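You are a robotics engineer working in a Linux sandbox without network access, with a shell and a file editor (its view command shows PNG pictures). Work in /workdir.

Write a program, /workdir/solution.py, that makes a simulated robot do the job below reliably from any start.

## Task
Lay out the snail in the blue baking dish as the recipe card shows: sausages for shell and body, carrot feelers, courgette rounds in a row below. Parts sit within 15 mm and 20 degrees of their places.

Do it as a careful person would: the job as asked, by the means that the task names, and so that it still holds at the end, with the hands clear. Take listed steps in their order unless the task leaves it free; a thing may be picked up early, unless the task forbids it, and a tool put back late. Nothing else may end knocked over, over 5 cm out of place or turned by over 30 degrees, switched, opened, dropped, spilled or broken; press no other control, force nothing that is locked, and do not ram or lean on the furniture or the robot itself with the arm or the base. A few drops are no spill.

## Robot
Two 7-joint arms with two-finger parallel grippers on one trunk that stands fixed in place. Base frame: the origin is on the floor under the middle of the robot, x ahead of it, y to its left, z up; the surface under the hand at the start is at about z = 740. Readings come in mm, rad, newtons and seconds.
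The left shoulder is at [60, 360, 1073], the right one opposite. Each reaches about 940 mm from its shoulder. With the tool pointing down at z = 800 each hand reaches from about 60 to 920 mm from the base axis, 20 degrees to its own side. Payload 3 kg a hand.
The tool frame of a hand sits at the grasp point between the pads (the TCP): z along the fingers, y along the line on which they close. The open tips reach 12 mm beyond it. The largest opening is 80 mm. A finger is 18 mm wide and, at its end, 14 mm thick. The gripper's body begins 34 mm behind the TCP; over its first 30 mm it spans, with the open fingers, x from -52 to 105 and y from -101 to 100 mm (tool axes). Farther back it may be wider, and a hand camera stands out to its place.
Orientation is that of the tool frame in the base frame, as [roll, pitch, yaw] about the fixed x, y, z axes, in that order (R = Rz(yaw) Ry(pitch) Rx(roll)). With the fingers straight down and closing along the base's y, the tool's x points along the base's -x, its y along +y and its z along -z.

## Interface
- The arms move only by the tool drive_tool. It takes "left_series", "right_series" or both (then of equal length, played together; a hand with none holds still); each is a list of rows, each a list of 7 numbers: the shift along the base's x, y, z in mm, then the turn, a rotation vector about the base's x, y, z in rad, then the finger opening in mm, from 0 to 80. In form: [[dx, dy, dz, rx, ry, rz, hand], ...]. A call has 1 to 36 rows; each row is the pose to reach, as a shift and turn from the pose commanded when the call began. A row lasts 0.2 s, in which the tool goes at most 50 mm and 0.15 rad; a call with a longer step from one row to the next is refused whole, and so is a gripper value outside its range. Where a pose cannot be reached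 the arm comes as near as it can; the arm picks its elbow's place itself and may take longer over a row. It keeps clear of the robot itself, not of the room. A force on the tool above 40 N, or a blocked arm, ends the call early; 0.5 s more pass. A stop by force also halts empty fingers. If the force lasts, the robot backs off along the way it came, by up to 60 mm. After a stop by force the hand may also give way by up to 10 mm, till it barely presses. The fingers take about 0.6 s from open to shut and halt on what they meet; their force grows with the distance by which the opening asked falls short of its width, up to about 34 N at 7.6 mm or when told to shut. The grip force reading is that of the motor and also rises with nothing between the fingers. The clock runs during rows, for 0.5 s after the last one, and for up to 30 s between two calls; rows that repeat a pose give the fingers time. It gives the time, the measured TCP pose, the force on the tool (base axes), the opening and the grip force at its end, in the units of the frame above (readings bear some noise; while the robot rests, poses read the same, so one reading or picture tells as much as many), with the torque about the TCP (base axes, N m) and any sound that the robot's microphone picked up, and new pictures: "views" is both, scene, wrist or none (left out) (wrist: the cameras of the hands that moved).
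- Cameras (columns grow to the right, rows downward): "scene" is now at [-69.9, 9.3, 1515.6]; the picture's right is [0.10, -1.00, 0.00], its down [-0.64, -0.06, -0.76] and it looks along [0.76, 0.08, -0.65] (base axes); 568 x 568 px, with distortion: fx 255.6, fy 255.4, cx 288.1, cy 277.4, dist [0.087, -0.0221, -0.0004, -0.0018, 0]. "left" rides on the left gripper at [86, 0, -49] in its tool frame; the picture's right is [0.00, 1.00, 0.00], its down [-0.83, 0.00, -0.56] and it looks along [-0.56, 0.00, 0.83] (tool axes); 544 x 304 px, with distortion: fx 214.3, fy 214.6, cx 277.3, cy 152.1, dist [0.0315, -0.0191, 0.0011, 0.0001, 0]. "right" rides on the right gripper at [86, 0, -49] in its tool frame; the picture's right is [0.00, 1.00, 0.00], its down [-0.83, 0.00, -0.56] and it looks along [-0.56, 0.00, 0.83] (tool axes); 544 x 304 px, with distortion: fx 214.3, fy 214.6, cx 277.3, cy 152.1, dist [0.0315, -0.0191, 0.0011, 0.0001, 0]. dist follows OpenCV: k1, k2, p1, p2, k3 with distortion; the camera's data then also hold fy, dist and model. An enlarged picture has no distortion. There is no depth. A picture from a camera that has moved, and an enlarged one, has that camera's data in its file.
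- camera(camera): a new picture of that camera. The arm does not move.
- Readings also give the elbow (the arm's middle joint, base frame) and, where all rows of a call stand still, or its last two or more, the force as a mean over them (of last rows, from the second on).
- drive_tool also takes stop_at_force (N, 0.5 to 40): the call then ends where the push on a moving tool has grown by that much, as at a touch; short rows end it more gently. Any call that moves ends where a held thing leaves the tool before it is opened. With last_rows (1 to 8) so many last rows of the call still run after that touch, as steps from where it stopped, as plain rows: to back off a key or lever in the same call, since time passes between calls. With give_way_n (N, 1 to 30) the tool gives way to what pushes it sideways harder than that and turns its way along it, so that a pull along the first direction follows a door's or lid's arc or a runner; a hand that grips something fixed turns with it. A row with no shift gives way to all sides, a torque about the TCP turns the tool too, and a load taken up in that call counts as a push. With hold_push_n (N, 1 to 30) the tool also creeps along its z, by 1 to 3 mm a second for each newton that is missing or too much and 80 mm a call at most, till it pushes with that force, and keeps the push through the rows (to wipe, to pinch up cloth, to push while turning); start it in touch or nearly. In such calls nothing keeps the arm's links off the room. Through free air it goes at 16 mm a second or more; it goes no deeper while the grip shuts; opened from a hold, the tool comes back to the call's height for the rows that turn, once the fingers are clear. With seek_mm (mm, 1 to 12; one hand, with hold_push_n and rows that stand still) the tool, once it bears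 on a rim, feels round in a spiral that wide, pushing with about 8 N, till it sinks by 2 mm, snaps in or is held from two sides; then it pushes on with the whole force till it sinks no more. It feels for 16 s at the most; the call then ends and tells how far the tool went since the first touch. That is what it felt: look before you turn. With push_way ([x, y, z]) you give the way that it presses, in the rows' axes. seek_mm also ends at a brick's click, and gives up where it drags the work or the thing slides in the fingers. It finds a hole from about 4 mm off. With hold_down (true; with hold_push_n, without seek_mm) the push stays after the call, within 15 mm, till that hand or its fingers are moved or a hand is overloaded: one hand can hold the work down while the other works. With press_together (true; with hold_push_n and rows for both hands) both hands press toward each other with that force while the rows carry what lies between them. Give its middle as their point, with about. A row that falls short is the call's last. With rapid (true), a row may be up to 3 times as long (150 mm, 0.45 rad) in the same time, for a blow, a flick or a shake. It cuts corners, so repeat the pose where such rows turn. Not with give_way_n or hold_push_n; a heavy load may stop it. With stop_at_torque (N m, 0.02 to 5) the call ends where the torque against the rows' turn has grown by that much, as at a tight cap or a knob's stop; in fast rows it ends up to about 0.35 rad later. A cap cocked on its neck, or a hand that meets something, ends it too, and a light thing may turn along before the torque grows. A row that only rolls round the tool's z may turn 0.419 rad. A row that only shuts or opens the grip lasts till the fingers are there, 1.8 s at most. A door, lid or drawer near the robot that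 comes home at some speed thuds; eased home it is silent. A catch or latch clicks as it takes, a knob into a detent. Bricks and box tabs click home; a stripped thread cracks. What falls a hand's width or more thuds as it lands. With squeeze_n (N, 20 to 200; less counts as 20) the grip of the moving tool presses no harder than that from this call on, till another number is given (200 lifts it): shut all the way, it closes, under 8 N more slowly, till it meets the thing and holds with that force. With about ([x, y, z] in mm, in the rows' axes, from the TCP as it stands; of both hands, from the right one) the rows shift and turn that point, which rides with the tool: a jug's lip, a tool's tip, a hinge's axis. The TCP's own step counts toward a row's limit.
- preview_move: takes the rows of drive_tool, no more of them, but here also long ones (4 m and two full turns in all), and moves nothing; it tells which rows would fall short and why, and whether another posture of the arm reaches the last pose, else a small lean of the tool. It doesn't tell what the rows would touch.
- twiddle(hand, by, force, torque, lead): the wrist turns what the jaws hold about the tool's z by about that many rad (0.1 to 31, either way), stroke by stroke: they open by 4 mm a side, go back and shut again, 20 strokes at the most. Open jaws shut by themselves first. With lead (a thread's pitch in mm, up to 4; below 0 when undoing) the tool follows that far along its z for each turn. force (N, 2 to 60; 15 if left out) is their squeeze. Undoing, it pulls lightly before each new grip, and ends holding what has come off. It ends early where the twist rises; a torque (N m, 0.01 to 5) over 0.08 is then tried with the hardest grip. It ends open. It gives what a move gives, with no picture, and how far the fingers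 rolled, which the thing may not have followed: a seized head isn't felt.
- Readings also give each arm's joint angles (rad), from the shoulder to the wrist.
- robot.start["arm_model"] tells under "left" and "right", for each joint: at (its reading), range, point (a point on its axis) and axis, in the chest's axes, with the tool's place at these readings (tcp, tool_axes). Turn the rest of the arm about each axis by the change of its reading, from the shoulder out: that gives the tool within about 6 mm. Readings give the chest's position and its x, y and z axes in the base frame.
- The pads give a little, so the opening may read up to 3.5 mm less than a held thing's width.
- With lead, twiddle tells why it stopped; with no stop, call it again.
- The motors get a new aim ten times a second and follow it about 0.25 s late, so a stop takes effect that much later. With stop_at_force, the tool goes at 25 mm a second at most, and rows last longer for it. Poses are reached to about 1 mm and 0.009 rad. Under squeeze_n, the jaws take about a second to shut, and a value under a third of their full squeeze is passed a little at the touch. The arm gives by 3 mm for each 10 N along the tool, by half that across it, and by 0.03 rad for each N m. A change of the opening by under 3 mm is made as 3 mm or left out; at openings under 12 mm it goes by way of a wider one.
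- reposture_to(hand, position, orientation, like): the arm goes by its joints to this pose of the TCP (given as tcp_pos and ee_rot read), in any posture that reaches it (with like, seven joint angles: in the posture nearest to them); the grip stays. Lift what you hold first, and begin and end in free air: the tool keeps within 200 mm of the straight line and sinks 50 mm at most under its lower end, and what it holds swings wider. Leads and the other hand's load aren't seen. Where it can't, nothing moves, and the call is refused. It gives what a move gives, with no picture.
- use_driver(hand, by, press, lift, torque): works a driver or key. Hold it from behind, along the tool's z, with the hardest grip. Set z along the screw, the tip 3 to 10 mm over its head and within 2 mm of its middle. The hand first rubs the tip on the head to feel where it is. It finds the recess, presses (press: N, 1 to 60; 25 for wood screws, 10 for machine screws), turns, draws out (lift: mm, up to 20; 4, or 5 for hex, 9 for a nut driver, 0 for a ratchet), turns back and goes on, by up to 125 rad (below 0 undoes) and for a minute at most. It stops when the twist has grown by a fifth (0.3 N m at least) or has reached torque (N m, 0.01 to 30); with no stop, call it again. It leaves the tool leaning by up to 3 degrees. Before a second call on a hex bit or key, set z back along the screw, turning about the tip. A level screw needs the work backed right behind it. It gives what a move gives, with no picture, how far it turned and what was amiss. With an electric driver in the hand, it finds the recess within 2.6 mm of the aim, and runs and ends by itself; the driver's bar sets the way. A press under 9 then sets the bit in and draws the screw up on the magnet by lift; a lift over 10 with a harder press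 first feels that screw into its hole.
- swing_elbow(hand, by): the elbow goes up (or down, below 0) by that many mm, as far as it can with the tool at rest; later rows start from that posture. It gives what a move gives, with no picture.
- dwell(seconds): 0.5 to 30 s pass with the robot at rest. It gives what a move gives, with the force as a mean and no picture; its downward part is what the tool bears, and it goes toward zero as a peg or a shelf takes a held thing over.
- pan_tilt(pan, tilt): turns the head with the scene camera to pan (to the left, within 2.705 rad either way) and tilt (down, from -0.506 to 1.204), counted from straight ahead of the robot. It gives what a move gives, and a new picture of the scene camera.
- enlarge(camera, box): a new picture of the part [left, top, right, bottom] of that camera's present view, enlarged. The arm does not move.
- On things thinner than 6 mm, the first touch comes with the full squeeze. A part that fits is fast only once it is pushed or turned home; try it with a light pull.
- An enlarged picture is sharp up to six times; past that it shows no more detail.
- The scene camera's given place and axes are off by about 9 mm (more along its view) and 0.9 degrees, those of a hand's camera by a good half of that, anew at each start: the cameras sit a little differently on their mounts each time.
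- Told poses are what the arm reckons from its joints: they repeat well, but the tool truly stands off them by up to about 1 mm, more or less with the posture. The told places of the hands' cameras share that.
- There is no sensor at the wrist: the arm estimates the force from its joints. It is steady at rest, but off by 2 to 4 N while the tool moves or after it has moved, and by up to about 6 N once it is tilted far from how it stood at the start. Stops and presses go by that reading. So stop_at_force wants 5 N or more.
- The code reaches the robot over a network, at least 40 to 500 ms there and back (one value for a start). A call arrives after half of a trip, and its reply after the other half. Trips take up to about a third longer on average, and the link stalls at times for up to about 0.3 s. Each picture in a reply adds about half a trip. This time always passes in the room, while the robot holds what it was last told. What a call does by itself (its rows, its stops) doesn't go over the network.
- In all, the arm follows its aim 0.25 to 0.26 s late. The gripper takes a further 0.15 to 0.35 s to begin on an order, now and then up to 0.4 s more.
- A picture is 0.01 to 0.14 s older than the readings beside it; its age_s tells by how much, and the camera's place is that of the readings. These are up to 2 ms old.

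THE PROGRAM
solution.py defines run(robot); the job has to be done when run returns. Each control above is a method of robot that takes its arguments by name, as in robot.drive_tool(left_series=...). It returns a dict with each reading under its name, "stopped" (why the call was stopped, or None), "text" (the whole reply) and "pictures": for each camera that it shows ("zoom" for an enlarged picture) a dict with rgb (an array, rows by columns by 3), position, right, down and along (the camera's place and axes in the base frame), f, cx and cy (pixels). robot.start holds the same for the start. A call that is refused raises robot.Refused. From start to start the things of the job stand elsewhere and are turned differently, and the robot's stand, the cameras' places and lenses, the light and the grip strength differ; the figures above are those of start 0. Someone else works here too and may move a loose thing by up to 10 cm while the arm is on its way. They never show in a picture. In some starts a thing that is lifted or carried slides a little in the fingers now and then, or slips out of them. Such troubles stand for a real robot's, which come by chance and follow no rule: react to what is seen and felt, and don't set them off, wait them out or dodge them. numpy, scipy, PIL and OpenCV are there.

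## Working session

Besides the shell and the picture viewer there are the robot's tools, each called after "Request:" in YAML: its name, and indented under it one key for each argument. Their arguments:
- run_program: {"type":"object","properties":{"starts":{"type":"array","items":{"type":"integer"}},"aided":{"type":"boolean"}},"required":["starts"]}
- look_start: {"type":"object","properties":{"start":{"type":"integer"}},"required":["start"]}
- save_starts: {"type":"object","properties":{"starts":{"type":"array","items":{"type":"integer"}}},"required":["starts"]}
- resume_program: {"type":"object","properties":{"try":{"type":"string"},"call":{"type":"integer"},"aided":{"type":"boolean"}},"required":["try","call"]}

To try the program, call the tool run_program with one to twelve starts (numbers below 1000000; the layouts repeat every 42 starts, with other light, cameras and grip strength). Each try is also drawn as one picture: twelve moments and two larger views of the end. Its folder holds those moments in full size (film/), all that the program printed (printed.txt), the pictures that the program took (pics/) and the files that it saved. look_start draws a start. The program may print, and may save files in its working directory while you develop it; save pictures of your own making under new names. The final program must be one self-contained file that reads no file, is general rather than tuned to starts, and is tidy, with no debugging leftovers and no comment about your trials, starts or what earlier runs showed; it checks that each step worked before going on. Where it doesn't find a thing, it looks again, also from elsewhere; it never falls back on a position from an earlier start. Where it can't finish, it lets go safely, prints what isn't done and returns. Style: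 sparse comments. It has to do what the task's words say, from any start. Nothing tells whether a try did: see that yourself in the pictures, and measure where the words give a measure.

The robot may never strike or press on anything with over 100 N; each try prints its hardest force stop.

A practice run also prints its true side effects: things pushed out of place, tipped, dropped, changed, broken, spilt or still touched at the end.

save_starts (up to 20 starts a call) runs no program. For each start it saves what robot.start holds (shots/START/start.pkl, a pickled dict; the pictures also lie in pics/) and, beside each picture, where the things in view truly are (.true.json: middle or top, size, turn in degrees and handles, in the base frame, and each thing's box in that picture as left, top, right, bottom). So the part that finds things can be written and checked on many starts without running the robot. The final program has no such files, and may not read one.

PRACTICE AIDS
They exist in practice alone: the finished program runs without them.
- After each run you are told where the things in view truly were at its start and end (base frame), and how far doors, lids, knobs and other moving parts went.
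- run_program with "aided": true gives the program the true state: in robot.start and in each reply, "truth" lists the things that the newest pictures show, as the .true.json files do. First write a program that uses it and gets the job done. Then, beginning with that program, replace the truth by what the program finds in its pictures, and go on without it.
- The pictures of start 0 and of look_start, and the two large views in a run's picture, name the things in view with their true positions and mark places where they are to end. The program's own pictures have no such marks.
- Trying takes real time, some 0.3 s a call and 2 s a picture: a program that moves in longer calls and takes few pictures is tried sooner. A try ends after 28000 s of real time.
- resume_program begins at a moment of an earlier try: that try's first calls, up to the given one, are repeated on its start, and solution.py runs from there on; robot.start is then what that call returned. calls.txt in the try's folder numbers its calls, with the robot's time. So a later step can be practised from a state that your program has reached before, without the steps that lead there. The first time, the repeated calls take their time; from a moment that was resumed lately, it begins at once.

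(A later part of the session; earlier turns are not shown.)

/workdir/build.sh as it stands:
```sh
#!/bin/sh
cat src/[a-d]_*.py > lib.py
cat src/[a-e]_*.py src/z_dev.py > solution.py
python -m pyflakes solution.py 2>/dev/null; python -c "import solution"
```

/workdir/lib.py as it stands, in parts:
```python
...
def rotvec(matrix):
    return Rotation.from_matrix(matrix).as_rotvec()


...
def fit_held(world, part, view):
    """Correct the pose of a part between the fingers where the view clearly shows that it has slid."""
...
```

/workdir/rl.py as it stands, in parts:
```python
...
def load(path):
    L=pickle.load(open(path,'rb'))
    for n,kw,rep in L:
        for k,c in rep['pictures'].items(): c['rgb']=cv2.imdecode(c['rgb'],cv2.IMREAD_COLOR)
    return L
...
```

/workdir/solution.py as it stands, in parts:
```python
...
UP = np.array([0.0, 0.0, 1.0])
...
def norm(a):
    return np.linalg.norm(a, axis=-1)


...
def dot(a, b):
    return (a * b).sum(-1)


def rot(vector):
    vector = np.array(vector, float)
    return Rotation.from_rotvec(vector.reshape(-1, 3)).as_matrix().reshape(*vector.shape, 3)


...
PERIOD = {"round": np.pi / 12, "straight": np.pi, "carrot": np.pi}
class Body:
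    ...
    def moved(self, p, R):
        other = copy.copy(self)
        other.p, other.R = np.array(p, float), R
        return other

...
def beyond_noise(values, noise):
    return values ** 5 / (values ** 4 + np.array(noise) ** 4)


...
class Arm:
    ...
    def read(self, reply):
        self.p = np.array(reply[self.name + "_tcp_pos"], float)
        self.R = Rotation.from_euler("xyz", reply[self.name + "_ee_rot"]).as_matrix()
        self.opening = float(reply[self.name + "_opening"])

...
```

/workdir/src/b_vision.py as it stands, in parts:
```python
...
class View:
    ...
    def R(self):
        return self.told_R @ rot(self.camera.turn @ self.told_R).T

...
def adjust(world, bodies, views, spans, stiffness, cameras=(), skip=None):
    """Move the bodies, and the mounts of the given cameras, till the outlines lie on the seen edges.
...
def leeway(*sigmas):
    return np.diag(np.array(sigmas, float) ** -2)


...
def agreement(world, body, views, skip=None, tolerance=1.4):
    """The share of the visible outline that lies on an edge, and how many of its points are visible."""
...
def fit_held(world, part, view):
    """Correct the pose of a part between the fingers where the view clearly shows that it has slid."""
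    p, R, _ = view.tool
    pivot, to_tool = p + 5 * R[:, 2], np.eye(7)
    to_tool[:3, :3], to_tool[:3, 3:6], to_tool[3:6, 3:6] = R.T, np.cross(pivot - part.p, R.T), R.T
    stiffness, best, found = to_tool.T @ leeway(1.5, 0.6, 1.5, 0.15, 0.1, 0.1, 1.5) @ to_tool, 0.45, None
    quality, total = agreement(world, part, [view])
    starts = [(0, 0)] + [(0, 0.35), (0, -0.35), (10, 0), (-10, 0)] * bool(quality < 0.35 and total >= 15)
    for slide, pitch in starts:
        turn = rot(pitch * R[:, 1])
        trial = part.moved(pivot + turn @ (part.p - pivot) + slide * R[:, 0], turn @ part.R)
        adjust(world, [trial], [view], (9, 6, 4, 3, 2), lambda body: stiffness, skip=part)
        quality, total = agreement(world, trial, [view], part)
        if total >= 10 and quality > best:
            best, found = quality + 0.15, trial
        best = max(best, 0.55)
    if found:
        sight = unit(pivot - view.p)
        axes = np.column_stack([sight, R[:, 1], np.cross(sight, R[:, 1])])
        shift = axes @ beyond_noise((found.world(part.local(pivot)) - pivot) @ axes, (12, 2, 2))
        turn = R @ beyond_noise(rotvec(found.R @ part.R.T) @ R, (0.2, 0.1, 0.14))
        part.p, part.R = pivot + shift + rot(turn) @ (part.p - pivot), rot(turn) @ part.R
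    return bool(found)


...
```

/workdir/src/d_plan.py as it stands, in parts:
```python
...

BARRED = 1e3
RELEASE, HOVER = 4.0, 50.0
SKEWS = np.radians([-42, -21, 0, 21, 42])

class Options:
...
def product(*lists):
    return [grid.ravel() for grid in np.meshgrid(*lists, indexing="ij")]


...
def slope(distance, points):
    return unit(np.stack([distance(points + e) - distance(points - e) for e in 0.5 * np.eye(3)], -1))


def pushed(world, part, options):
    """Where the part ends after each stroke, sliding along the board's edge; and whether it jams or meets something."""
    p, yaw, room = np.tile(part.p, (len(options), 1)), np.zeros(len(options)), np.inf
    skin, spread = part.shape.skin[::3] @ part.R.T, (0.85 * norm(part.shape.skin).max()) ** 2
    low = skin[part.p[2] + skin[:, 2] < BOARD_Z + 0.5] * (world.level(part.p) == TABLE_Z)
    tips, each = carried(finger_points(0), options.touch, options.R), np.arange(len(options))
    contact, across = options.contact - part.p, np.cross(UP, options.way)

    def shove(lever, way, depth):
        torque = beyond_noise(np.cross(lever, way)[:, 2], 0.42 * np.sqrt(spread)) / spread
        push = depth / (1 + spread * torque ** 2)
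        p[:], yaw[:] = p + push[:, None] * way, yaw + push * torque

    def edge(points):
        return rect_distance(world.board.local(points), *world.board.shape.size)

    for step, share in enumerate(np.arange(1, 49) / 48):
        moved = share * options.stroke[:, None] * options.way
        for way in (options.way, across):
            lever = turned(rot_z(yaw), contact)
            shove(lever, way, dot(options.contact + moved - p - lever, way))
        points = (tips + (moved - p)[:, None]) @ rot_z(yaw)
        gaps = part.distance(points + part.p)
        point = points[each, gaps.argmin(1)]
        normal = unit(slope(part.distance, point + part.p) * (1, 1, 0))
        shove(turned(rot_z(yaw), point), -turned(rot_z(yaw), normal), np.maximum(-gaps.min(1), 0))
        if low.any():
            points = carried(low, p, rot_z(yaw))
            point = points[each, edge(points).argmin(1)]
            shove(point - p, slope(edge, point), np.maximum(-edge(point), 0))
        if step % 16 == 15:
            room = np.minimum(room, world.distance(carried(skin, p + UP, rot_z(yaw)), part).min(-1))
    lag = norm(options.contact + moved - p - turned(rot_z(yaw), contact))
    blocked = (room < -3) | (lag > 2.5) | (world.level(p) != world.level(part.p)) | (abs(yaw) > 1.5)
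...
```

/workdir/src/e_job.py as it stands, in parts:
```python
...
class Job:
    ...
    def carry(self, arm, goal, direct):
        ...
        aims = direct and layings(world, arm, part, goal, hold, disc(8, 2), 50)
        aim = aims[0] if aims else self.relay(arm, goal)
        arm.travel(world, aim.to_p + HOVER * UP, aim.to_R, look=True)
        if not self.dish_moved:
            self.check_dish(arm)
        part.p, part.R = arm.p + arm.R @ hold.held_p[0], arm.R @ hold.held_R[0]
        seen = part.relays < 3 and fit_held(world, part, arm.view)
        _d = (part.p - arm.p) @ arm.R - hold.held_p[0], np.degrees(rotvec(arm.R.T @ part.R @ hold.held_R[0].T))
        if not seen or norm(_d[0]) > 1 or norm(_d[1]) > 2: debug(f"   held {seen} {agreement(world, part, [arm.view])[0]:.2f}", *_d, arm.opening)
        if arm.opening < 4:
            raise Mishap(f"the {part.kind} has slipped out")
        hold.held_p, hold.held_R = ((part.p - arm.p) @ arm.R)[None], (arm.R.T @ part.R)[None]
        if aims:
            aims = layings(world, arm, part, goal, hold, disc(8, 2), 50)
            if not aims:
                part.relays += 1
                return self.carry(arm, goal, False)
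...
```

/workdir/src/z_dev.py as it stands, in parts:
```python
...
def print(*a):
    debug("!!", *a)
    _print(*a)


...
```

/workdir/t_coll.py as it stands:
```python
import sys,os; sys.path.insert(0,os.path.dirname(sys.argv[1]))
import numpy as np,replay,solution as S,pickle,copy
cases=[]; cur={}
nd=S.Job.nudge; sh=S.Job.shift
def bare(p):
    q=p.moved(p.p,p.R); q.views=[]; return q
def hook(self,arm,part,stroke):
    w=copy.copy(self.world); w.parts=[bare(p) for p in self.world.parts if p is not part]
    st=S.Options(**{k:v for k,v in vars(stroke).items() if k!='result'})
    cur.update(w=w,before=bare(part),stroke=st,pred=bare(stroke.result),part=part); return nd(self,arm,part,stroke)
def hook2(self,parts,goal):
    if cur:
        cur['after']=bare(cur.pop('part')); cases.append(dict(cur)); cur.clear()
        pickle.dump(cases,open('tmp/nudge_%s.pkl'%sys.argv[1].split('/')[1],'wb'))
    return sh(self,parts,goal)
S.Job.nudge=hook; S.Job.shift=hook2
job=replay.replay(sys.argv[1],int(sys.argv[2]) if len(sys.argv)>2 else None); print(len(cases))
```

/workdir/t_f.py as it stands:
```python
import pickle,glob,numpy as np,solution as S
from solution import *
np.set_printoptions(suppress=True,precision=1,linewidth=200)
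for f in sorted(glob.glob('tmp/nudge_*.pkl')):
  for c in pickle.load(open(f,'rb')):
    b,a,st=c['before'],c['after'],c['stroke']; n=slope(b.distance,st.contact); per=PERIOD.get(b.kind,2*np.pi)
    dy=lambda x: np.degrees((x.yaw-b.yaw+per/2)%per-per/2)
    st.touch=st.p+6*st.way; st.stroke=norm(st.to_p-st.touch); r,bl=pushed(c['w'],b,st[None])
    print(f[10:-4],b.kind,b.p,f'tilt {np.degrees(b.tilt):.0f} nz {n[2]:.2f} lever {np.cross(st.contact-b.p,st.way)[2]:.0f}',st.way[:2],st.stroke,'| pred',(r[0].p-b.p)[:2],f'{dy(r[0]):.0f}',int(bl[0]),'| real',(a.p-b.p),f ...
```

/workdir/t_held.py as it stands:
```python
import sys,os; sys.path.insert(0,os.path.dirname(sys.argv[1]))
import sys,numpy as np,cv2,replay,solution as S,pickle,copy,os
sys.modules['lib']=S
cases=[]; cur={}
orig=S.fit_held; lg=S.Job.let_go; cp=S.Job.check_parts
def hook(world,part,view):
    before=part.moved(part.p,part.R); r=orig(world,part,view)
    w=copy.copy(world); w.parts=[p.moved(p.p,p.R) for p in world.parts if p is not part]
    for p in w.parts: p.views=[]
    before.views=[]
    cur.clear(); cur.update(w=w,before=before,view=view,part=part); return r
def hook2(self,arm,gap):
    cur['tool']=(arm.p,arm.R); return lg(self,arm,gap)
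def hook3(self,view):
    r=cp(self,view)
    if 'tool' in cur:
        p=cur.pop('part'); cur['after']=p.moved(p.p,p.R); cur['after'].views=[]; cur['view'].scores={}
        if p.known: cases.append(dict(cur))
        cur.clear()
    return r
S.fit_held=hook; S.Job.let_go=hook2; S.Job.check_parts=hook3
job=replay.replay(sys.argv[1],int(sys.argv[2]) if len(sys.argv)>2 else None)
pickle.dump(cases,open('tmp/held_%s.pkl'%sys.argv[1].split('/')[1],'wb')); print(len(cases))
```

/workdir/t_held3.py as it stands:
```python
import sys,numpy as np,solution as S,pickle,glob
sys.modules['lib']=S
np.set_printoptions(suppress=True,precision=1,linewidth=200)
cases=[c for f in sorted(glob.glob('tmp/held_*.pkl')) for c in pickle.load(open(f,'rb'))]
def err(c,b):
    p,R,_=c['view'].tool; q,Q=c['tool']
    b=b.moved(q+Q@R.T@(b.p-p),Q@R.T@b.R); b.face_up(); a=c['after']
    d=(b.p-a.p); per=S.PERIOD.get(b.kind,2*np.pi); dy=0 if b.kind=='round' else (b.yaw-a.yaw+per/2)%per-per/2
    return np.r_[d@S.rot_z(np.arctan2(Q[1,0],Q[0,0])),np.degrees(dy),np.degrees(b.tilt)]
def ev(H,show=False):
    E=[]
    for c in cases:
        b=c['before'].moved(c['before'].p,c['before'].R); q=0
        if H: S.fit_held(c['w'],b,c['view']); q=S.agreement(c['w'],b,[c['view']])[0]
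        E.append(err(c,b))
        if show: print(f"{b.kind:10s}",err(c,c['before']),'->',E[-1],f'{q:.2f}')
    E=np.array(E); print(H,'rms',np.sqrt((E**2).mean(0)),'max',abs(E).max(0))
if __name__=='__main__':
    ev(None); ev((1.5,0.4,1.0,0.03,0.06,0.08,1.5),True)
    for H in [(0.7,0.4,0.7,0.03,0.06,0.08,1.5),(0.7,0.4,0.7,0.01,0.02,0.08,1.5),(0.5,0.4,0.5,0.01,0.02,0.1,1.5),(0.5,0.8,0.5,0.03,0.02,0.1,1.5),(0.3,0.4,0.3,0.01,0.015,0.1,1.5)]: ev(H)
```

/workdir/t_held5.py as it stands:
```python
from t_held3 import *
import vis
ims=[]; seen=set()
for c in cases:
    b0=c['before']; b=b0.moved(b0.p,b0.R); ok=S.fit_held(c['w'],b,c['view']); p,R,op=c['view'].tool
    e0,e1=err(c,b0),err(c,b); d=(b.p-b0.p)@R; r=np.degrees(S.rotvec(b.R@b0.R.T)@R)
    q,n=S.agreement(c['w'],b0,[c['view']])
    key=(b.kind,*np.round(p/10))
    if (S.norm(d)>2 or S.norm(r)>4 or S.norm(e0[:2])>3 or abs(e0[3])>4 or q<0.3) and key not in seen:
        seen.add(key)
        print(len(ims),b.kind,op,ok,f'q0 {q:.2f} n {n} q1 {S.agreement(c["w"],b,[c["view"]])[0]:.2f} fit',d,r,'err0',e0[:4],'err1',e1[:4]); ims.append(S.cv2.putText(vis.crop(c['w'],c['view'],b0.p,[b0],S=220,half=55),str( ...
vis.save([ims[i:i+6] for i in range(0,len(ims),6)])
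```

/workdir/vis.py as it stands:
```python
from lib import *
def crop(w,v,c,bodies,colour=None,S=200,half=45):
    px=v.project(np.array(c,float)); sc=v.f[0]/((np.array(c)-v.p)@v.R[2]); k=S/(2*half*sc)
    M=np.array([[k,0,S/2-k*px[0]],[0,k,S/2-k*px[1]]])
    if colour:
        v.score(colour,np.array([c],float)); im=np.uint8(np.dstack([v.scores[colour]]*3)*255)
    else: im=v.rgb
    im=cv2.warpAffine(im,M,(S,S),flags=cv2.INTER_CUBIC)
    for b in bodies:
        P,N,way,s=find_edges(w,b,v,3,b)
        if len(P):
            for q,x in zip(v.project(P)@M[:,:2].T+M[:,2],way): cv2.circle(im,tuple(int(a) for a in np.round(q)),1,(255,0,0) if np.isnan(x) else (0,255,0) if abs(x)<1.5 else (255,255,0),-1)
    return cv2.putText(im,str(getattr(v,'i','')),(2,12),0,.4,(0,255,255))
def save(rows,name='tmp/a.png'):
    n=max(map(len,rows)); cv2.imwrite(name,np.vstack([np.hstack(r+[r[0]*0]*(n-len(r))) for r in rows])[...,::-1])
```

View /workdir/tmp/b.png

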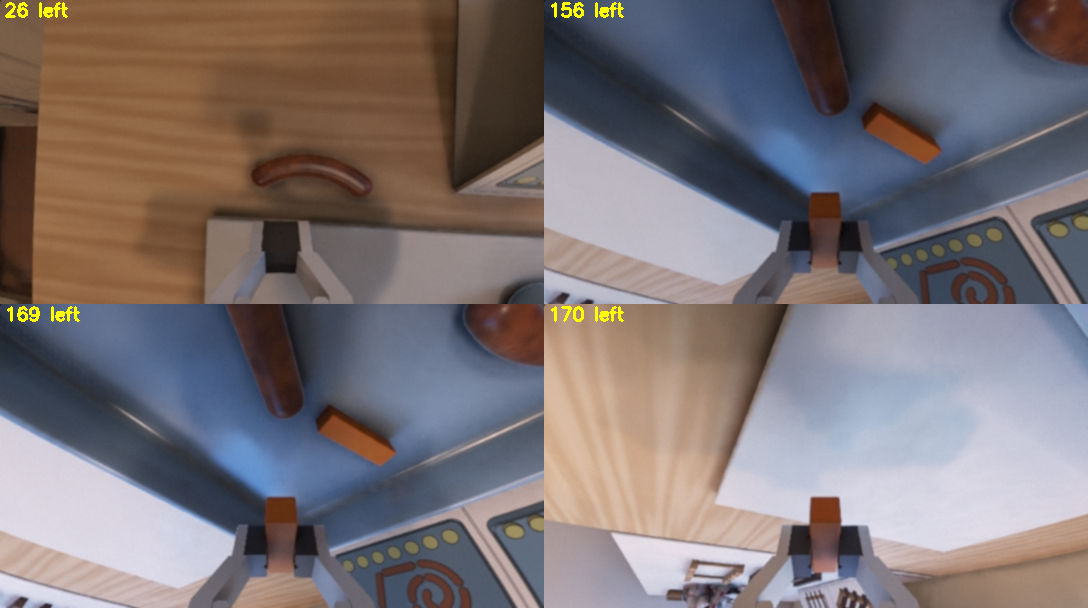

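```bash
cd /workdir; export OMP_NUM_THREADS=1; python - <<'E'
p='src/b_vision.py'; s=open(p).read()
old=s[s.index("    stiffness, best, found = to_tool.T"):s.index("    if found:\n        sight")]
new='''    stiffness = to_tool.T @ leeway(1.5, 0.6, 1.5, 0.15, 0.1, 0.1, 1.5) @ to_tool
    quality, total = agreement(world, part, [view])
    best, found = max(quality + 0.25, 0.55), None
    for slide, pitch in [(0, 0)] + [(0, 0.35), (0, -0.35), (10, 0), (-10, 0)] * bool(quality < 0.35 and total >= 15):
        turn = rot(pitch * R[:, 1])
        trial = part.moved(pivot + turn @ (part.p - pivot) + slide * R[:, 0], turn @ part.R)
        adjust(world, [trial], [view], (9, 6, 4, 3, 2), lambda body: stiffness, skip=part)
        quality, total = agreement(world, trial, [view], part)
        if total >= 10 and quality > best:
            best, found = quality + 0.15, trial
'''
s=s.replace(old,new)
open(p,'w').write(s)
p='src/e_job.py'; s=open(p).read()
s=s.replace("if not seen or norm(_d[0]) > 1","if norm(_d[0]) > 1")
open(p,'w').write(s)
E
cat > tmp/stop.py <<'E'


_fill = Job.fill


def _f(self, slot):
    if slot[0] == "short":
        raise RuntimeError("stop")
    if slot[:2] == ("long", -85.2):
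        self.tries[slot] = max(self.tries[slot], 8)
    _fill(self, slot)


Job.fill = _f
E
./build.sh; python t_held5.py | cut -c1-130 | awk '$4=="True"'; (python t_coll.py runs/018_start7/log.pkl 143 2>&1 | tail -1); cat tmp/stop.py >> solution.py
```

```text
0 long 17.5 True q0 0.19 n 26 q1 0.20 fit [0.  0.  0.1] [-0.3  0.   0. ] err0 [-0.   1.4  3.1 -0.2] err1 [-0.   1.3  3.1 -0.3]
3 round 33.1 True q0 0.45 n 14 q1 0.56 fit [-0.  -0.3 -0. ] [ 4.4 -0.  -0. ] err0 [-0.   1.1  1.1  0. ] err1 [-0.   1.4  1.1  0. ]
5 long 18.2 True q0 0.55 n 22 q1 0.55 fit [-0. -0.  0.] [ 0. -0. -0.] err0 [-0.9 -3.4  5.4  2. ] err1 [-0.9 -3.4  5.4  2. ]
7 round 33.1 True q0 0.22 n 14 q1 0.27 fit [-0.1  0.  -0.2] [-0.  -0.5 -0. ] err0 [3.8 0.6 4.2 0. ] err1 [3.6 0.6 4.3 0. ]
10 short 17.9 True q0 0.28 n 23 q1 0.50 fit [-1.4  0.2  1.7] [-13.5  -0.    0. ] err0 [1.  1.1 0.2 1. ] err1 [-0.3  0.9 -1.5  1. ]
15 round 32.3 True q0 0.17 n 20 q1 0.90 fit [2.4 0.  3.9] [-0.  -0.3  0. ] err0 [-0.3 -0.2  4.7  0. ] err1 [ 1.6 -0.2  0.6  0. ]
16 round 33.2 True q0 0.07 n 19 q1 0.56 fit [ 2.2 -0.  -0.5] [ 0.  29.2  0. ] err0 [0.9 0.4 1.7 0. ] err1 [3.1 0.4 1.5 0. ]
Still running in the background as job /tmp/bash_jobs.1000/0711b6be5fd1 (pid 5303).
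```

Request:
resume_program:
  try: "runs/017_start7"
  call: 150

```text
start 7: the program ran to its end; ended at 1093 s after 147 calls; force stops 0; side effects: none; picture: runs/019_start7/film.png
truly, at the start (base frame, mm): tight curled sausage middle [530.0, 510.0, 752.0], turned 69.0 degrees; horseshoe sausage middle [775.0, 444.0, 761.0], turned -160.0 degrees; short curved sausage middle [651.0, 516.0, 761.0], turned 136.0 degrees; short curved sausage middle [730.0, 561.0, 761.0], turned -102.0 degrees; long curved sausage middle [908.0, 494.0, 749.0], turned -88.0 degrees; long curved sausage middle [515.0, 404.0, 749.0], turned -111.0 degrees; straight sausage middle [577.0, -204.0, 761.0], turned -109.0 degrees; straight sausage middle [863.0, -251.0, 761.0], turned 1.0 degrees; carrot stick middle [850.0, -72.0, 758.0], turned -90.0 degrees; carrot stick middle [897.0, -92.0, 756.0], turned 164.0 degrees; courgette round middle [785.0, -75.0, 759.0], turned -90.0 degrees; courgette round middle [791.0, -173.0, 759.0], turned 62.0 degrees; courgette round middle [705.0, -141.0, 759.0], turned 81.0 degrees; courgette round middle [781.0, -268.0, 755.0], turned -105.0 degrees; courgette round middle [543.0, 108.0, 756.0], turned -88.0 degrees; courgette round middle [514.0, -24.0, 747.0], turned 2.0 degrees
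truly, at the end (base frame, mm): tight curled sausage middle [755.0, 192.0, 767.0], turned 180.0 degrees; horseshoe sausage middle [738.0, 232.0, 767.0], turned 0.0 degrees; short curved sausage middle [793.0, 168.0, 767.0], turned -136.0 degrees; short curved sausage middle [715.0, 171.0, 767.0], turned 136.0 degrees; long curved sausage middle [690.0, 257.0, 767.0], turned 46.0 degrees; long curved sausage middle [785.0, 258.0, 767.0], turned -44.0 degrees; straight sausage middle [669.0, 156.0, 767.0], turned -90.0 degrees; straight sausage middle [708.0, 80.0, 767.0], turned -22.0 degrees; carrot stick middle [792.0, 82.0, 764.0], turned -162.0 degrees; carrot stick middle [781.0, 31.0, 764.0], turned 140.0 degrees; courgette round middle [627.0, 169.0, 765.0], turned -49.0 degrees; courgette round middle [625.0, 270.0, 765.0], turned 59.0 degrees; courgette round middle [625.0, 219.0, 765.0], turned -10.0 degrees; courgette round middle [624.0, 318.0, 765.0], turned -51.0 degrees; courgette round middle [624.0, 68.0, 765.0], turned -48.0 degrees; courgette round middle [626.0, 120.0, 765.0], turned -174.0 degrees
The snail is laid out.
```

```bash
cd /workdir; ./build.sh; head -14 runs/019_start7/debug.txt | cut -c1-170; grep "carrot" runs/019_start7/debug.txt | cut -c1-150; cat /tmp/bash_jobs.1000/0711b6be5fd1/stdout | tail -1; python t_f.py | tail -4 | cut -c1-220
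```

```text
[18]   left takes long [923.4 525.  749. ] tilt 0 cost 12.3 direct False lean 35
[24]    relay costs [3.7 3.7 3.8 3.8 3.9 3.9]
[25]    held True 0.23 [ 1.6  0.3 -0.3] [0.  2.2 0.5] 16.6
[28]    track long [781.8 506.2 761. ] known True 4.5 0.05
[28] ('long', -85.2, -27.5, 135) try 2
[28]   left takes long [785.4 509.  761. ] tilt 0 cost 2.2 direct True lean 0
[33]    aim cost 1.9 shift [-2.  4. -0.]
[36]   left takes short [651.9 514.7 761. ] tilt 0 cost 2.3 direct True lean 0
[40]    aim cost 2.0 shift [ 4. -4. -0.]
[43]   left takes short [730.2 559.1 761. ] tilt 0 cost 2.1 direct True lean 0
[47]    held True 0.38 [-2.3 -0.  -1.8] [ 0.6 -4.7  0.2] 18.0
[47]    aim cost 1.9 shift [-4. -2. -0.]
[50]   left takes straight [ 576.5 -204.3  761. ] tilt 0 cost 0.5 direct True lean 0
[57]   right takes straight [ 862.4 -250.8  761. ] tilt 0 cost 1.2 direct True lean 14
[65]   nudge carrot [849.7 -72.4 758.5] 90 now 6.8 then 2.2 to [823.9 -87.7 758.5] 69
[73] ('carrot', 86.0, 71.6, 108) try 2
[73]   right takes carrot [828.4 -84.3 758.5] tilt 0 cost 3.7 direct True lean 21
[80]   nudge carrot [898.  -92.1 755.3] 165 now 6.5 then 5.0 to [ 901.4 -111.2  755.3] -154
[88] ('carrot', 137.3, 61.5, 50) try 2
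[88]   nudge carrot [901.4 -93.8 755.1] 172 now 7.7 then 5.6 to [ 903.1 -112.3  755.1] -146
[97] ('carrot', 137.3, 61.5, 50) try 3
[97]   right takes carrot [ 907.4 -100.7  753.9] tilt 18 cost 9.3 direct False lean 35
[104] ('carrot', 137.3, 61.5, 50) try 4
[104]   left takes carrot [ 600.  -113.   758.5] tilt 0 cost 0.5 direct True lean 7
[114]    track carrot [ 600.5 -133.5  758.5] known False 0.0 0.00
[118] ('carrot', 137.3, 61.5, 50) try 5
[118]   left takes carrot [ 600.7 -134.9  758.5] tilt 0 cost 0.5 direct True lean 7
[127]    track carrot [ 601.2 -133.3  758.5] known False 0.0 0.00
[131] ('carrot', 137.3, 61.5, 50) try 6
[131]   left takes carrot [ 601.3 -134.9  758.5] tilt 0 cost 0.5 direct True lean 7
4
018_start7 long [906.1 492.  749. ] tilt 0 nz 0.82 lever -36 [0.9 0.5] 33.99999999999999 | pred [17.1 15.3] -20 0 | real [25.8 15.3  0. ] -6
018_start7 carrot [849.8 -72.3 758.5] tilt 0 nz 0.21 lever -11 [-0.9 -0.5] 33.99999999999997 | pred [-25.9 -15.3] -21 0 | real [-24.5 -11.8  -0. ] -5
018_start7 carrot [897.8 -92.  755.5] tilt 23 nz 0.01 lever 18 [ 0. -1.] 34.0 | pred [  3.5 -19.2] 41 0 | real [ 3.7 -1.3 -0.8] 2
018_start7 carrot [901.5 -93.3 754.6] tilt 21 nz -0.11 lever 19 [ 0. -1.] 34.0 | pred [  3.  -18.5] 42 0 | real [ 7.1 -7.3 -1. ] 27
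```

```bash
cd /workdir; export OMP_NUM_THREADS=1; sed -n '/\[104\]/,$p' runs/019_start7/debug.txt | cut -c1-150 | head -20; python t_held.py runs/019_start7/log.pkl 2>&1 | tail -1; cat > t_g.py <<'E'
from t_held3 import *
import vis
rows=[[],[]]
for c in [c for c in cases if c['before'].kind=='carrot'][-14:]:
    b0=c['before']; b=b0.moved(b0.p,b0.R); ok=S.fit_held(c['w'],b,c['view']); p,R,op=c['view'].tool
    print(ok,S.agreement(c['w'],b0,[c['view']]),(b.p-b0.p)@R,np.degrees(S.rotvec(b.R@b0.R.T)@R))
    rows[0].append(vis.crop(c['w'],c['view'],b0.p,[b0],S=200,half=35)); rows[1].append(vis.crop(c['w'],c['view'],b0.p,[b],'red',S=200,half=35))
vis.save([rows[0][-7:],rows[1][-7:]])
E
python t_g.py | tail -7
```

```text
[104] ('carrot', 137.3, 61.5, 50) try 4
[104]   left takes carrot [ 600.  -113.   758.5] tilt 0 cost 0.5 direct True lean 7
[110]    held True 0.53 [ 1.2 -0.   0.6] [-0.  10.1 -0. ] 12.2
[110]    relay costs [1.  1.  1.  1.  1.1 1.1]
[112]    set-down stop [0.1 0.  3. ] 
[114]    track carrot [ 600.5 -133.5  758.5] known False 0.0 0.00
[118] ('carrot', 137.3, 61.5, 50) try 5
[118]   left takes carrot [ 600.7 -134.9  758.5] tilt 0 cost 0.5 direct True lean 7
[123]    held True 0.51 [ 1.3 -0.   0.8] [-0.   9.5 -0.1] 12.2
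[123]    relay costs [0.9 1.  1.  1.  1.  1.1]
[125]    set-down stop [0.8 0.3 2.8] 
[127]    track carrot [ 601.2 -133.3  758.5] known False 0.0 0.00
[131] ('carrot', 137.3, 61.5, 50) try 6
[131]   left takes carrot [ 601.3 -134.9  758.5] tilt 0 cost 0.5 direct True lean 7
[147] END ro:1/0 ro:1/0 ro:2/0 ro:3/0 ro:1/0 ro:2/0 ro:2/0 ho:2/0 ti:2/1 lo:3/0 lo:3/0 sh:6/1 sh:4/1 st:3/0 st:3/1 ca:1/1 ca:1/0 DISH 719.031313518064
[147] !! The snail is laid out.
[147] real 795 s, cpu 184 s
KeyError: 'part'
False (np.float64(0.7064874848675525), 24) [0. 0. 0.] [ 0. -0.  0.]
False (np.float64(0.8063956361088164), 24) [0. 0. 0.] [-0. -0. -0.]
False (np.float64(0.9127894955637126), 18) [0. 0. 0.] [-0. -0. -0.]
False (np.float64(0.9395685974686315), 22) [0. 0. 0.] [0. 0. 0.]
False (np.float64(0.641742967819974), 20) [0. 0. 0.] [-0. -0. -0.]
False (np.float64(0.8120029994136523), 12) [0. 0. 0.] [ 0.  0. -0.]
False (np.float64(0.7218024418276615), 14) [0. 0. 0.] [-0.  0.  0.]
```

View /workdir/tmp/a.png

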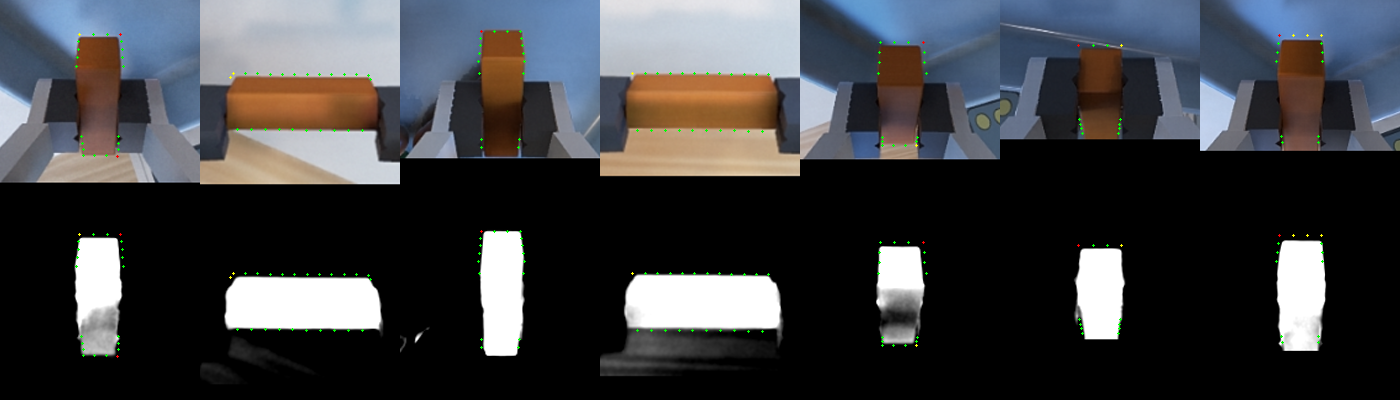

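```bash
cd /workdir; export OMP_NUM_THREADS=1; python - <<'E'
p='src/d_plan.py'; s=open(p).read()
def rep(a,b):
    global s
    assert s.count(a)==1,a
    s=s.replace(a,b)
rep("(0.85 * norm(part.shape.skin).max()) ** 2","(PP[0] * norm(part.shape.skin).max()) ** 2")
rep('''    contact, across = options.contact - part.p, np.cross(UP, options.way)
''','''    contact, across = options.contact - part.p, np.cross(UP, options.way)
    stiction = PP[1] + PP[2] * slope(part.distance, options.contact)[:, 2] ** 2
''')
rep('''    def shove(lever, way, depth):
        torque = beyond_noise(np.cross(lever, way)[:, 2], 0.42 * np.sqrt(spread)) / spread
''','''    def shove(lever, way, depth, stiction=0.0):
        arm = np.cross(lever, way)[:, 2]
        torque = (arm - np.clip(0.85 * arm, -stiction, stiction)) / spread
''')
rep("push = depth / (1 + spread * torque ** 2)","push = depth / (1 + arm * torque)")
rep("shove(lever, way, dot(options.contact + moved - p - lever, way))","shove(lever, way, dot(options.contact + moved - p - lever, way), stiction)")
rep("np.maximum(-gaps.min(1), 0))","np.maximum(-gaps.min(1), 0), stiction)")
rep("BARRED = 1e3\n","BARRED = 1e3\nPP = [0.7, 5, 25]\n")
open(p,'w').write(s)
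E
./build.sh; cat > t_f2.py <<'E'
import pickle,glob,numpy as np,solution as S,itertools
from solution import *
np.set_printoptions(suppress=True,precision=1,linewidth=200)
C=[c for f in sorted(glob.glob('tmp/nudge_*.pkl')) for c in pickle.load(open(f,'rb')) if c['before'].tilt<0.1]
def ev():
  E=[]
  for c in C:
    b,a,st=c['before'],c['after'],c['stroke']; per=PERIOD.get(b.kind,2*np.pi)
    dy=lambda x: np.degrees((x.yaw-b.yaw+per/2)%per-per/2)
    st.touch=st.p+6*st.way; st.stroke=norm(st.to_p-st.touch); r,bl=pushed(c['w'],b,st[None]); E.append((dy(r[0]),dy(a)))
  return np.array(E)
R=[]
for P in itertools.product((0.6,0.75,0.9,1.1),(2,5,8),(0,15,25,35)):
    S.PP[:]=P; E=ev(); R.append((np.sqrt(((E[:,0]-E[:,1])**2).mean()),P))
R.sort(); print([(round(float(a),1),b) for a,b in R[:6]]); S.PP[:]=R[0][1]; print(ev().T)
E
python t_f2.py
```

```text
[(2.6, (0.75, 8, 35)), (3.0, (0.75, 8, 25)), (3.2, (0.9, 8, 25)), (3.2, (0.9, 8, 35)), (3.2, (0.6, 8, 35)), (3.3, (1.1, 8, 0))]
[[10.4  5.7 -0.6  4.4  3.3 -3.7 -4.  -4.3  3.  -1.6 -6.2 -7.5]
 [ 7.1  3.  -0.1  9.2  2.8 -5.  -6.1 -6.2  1.9 -6.5 -5.9 -4.7]]
```

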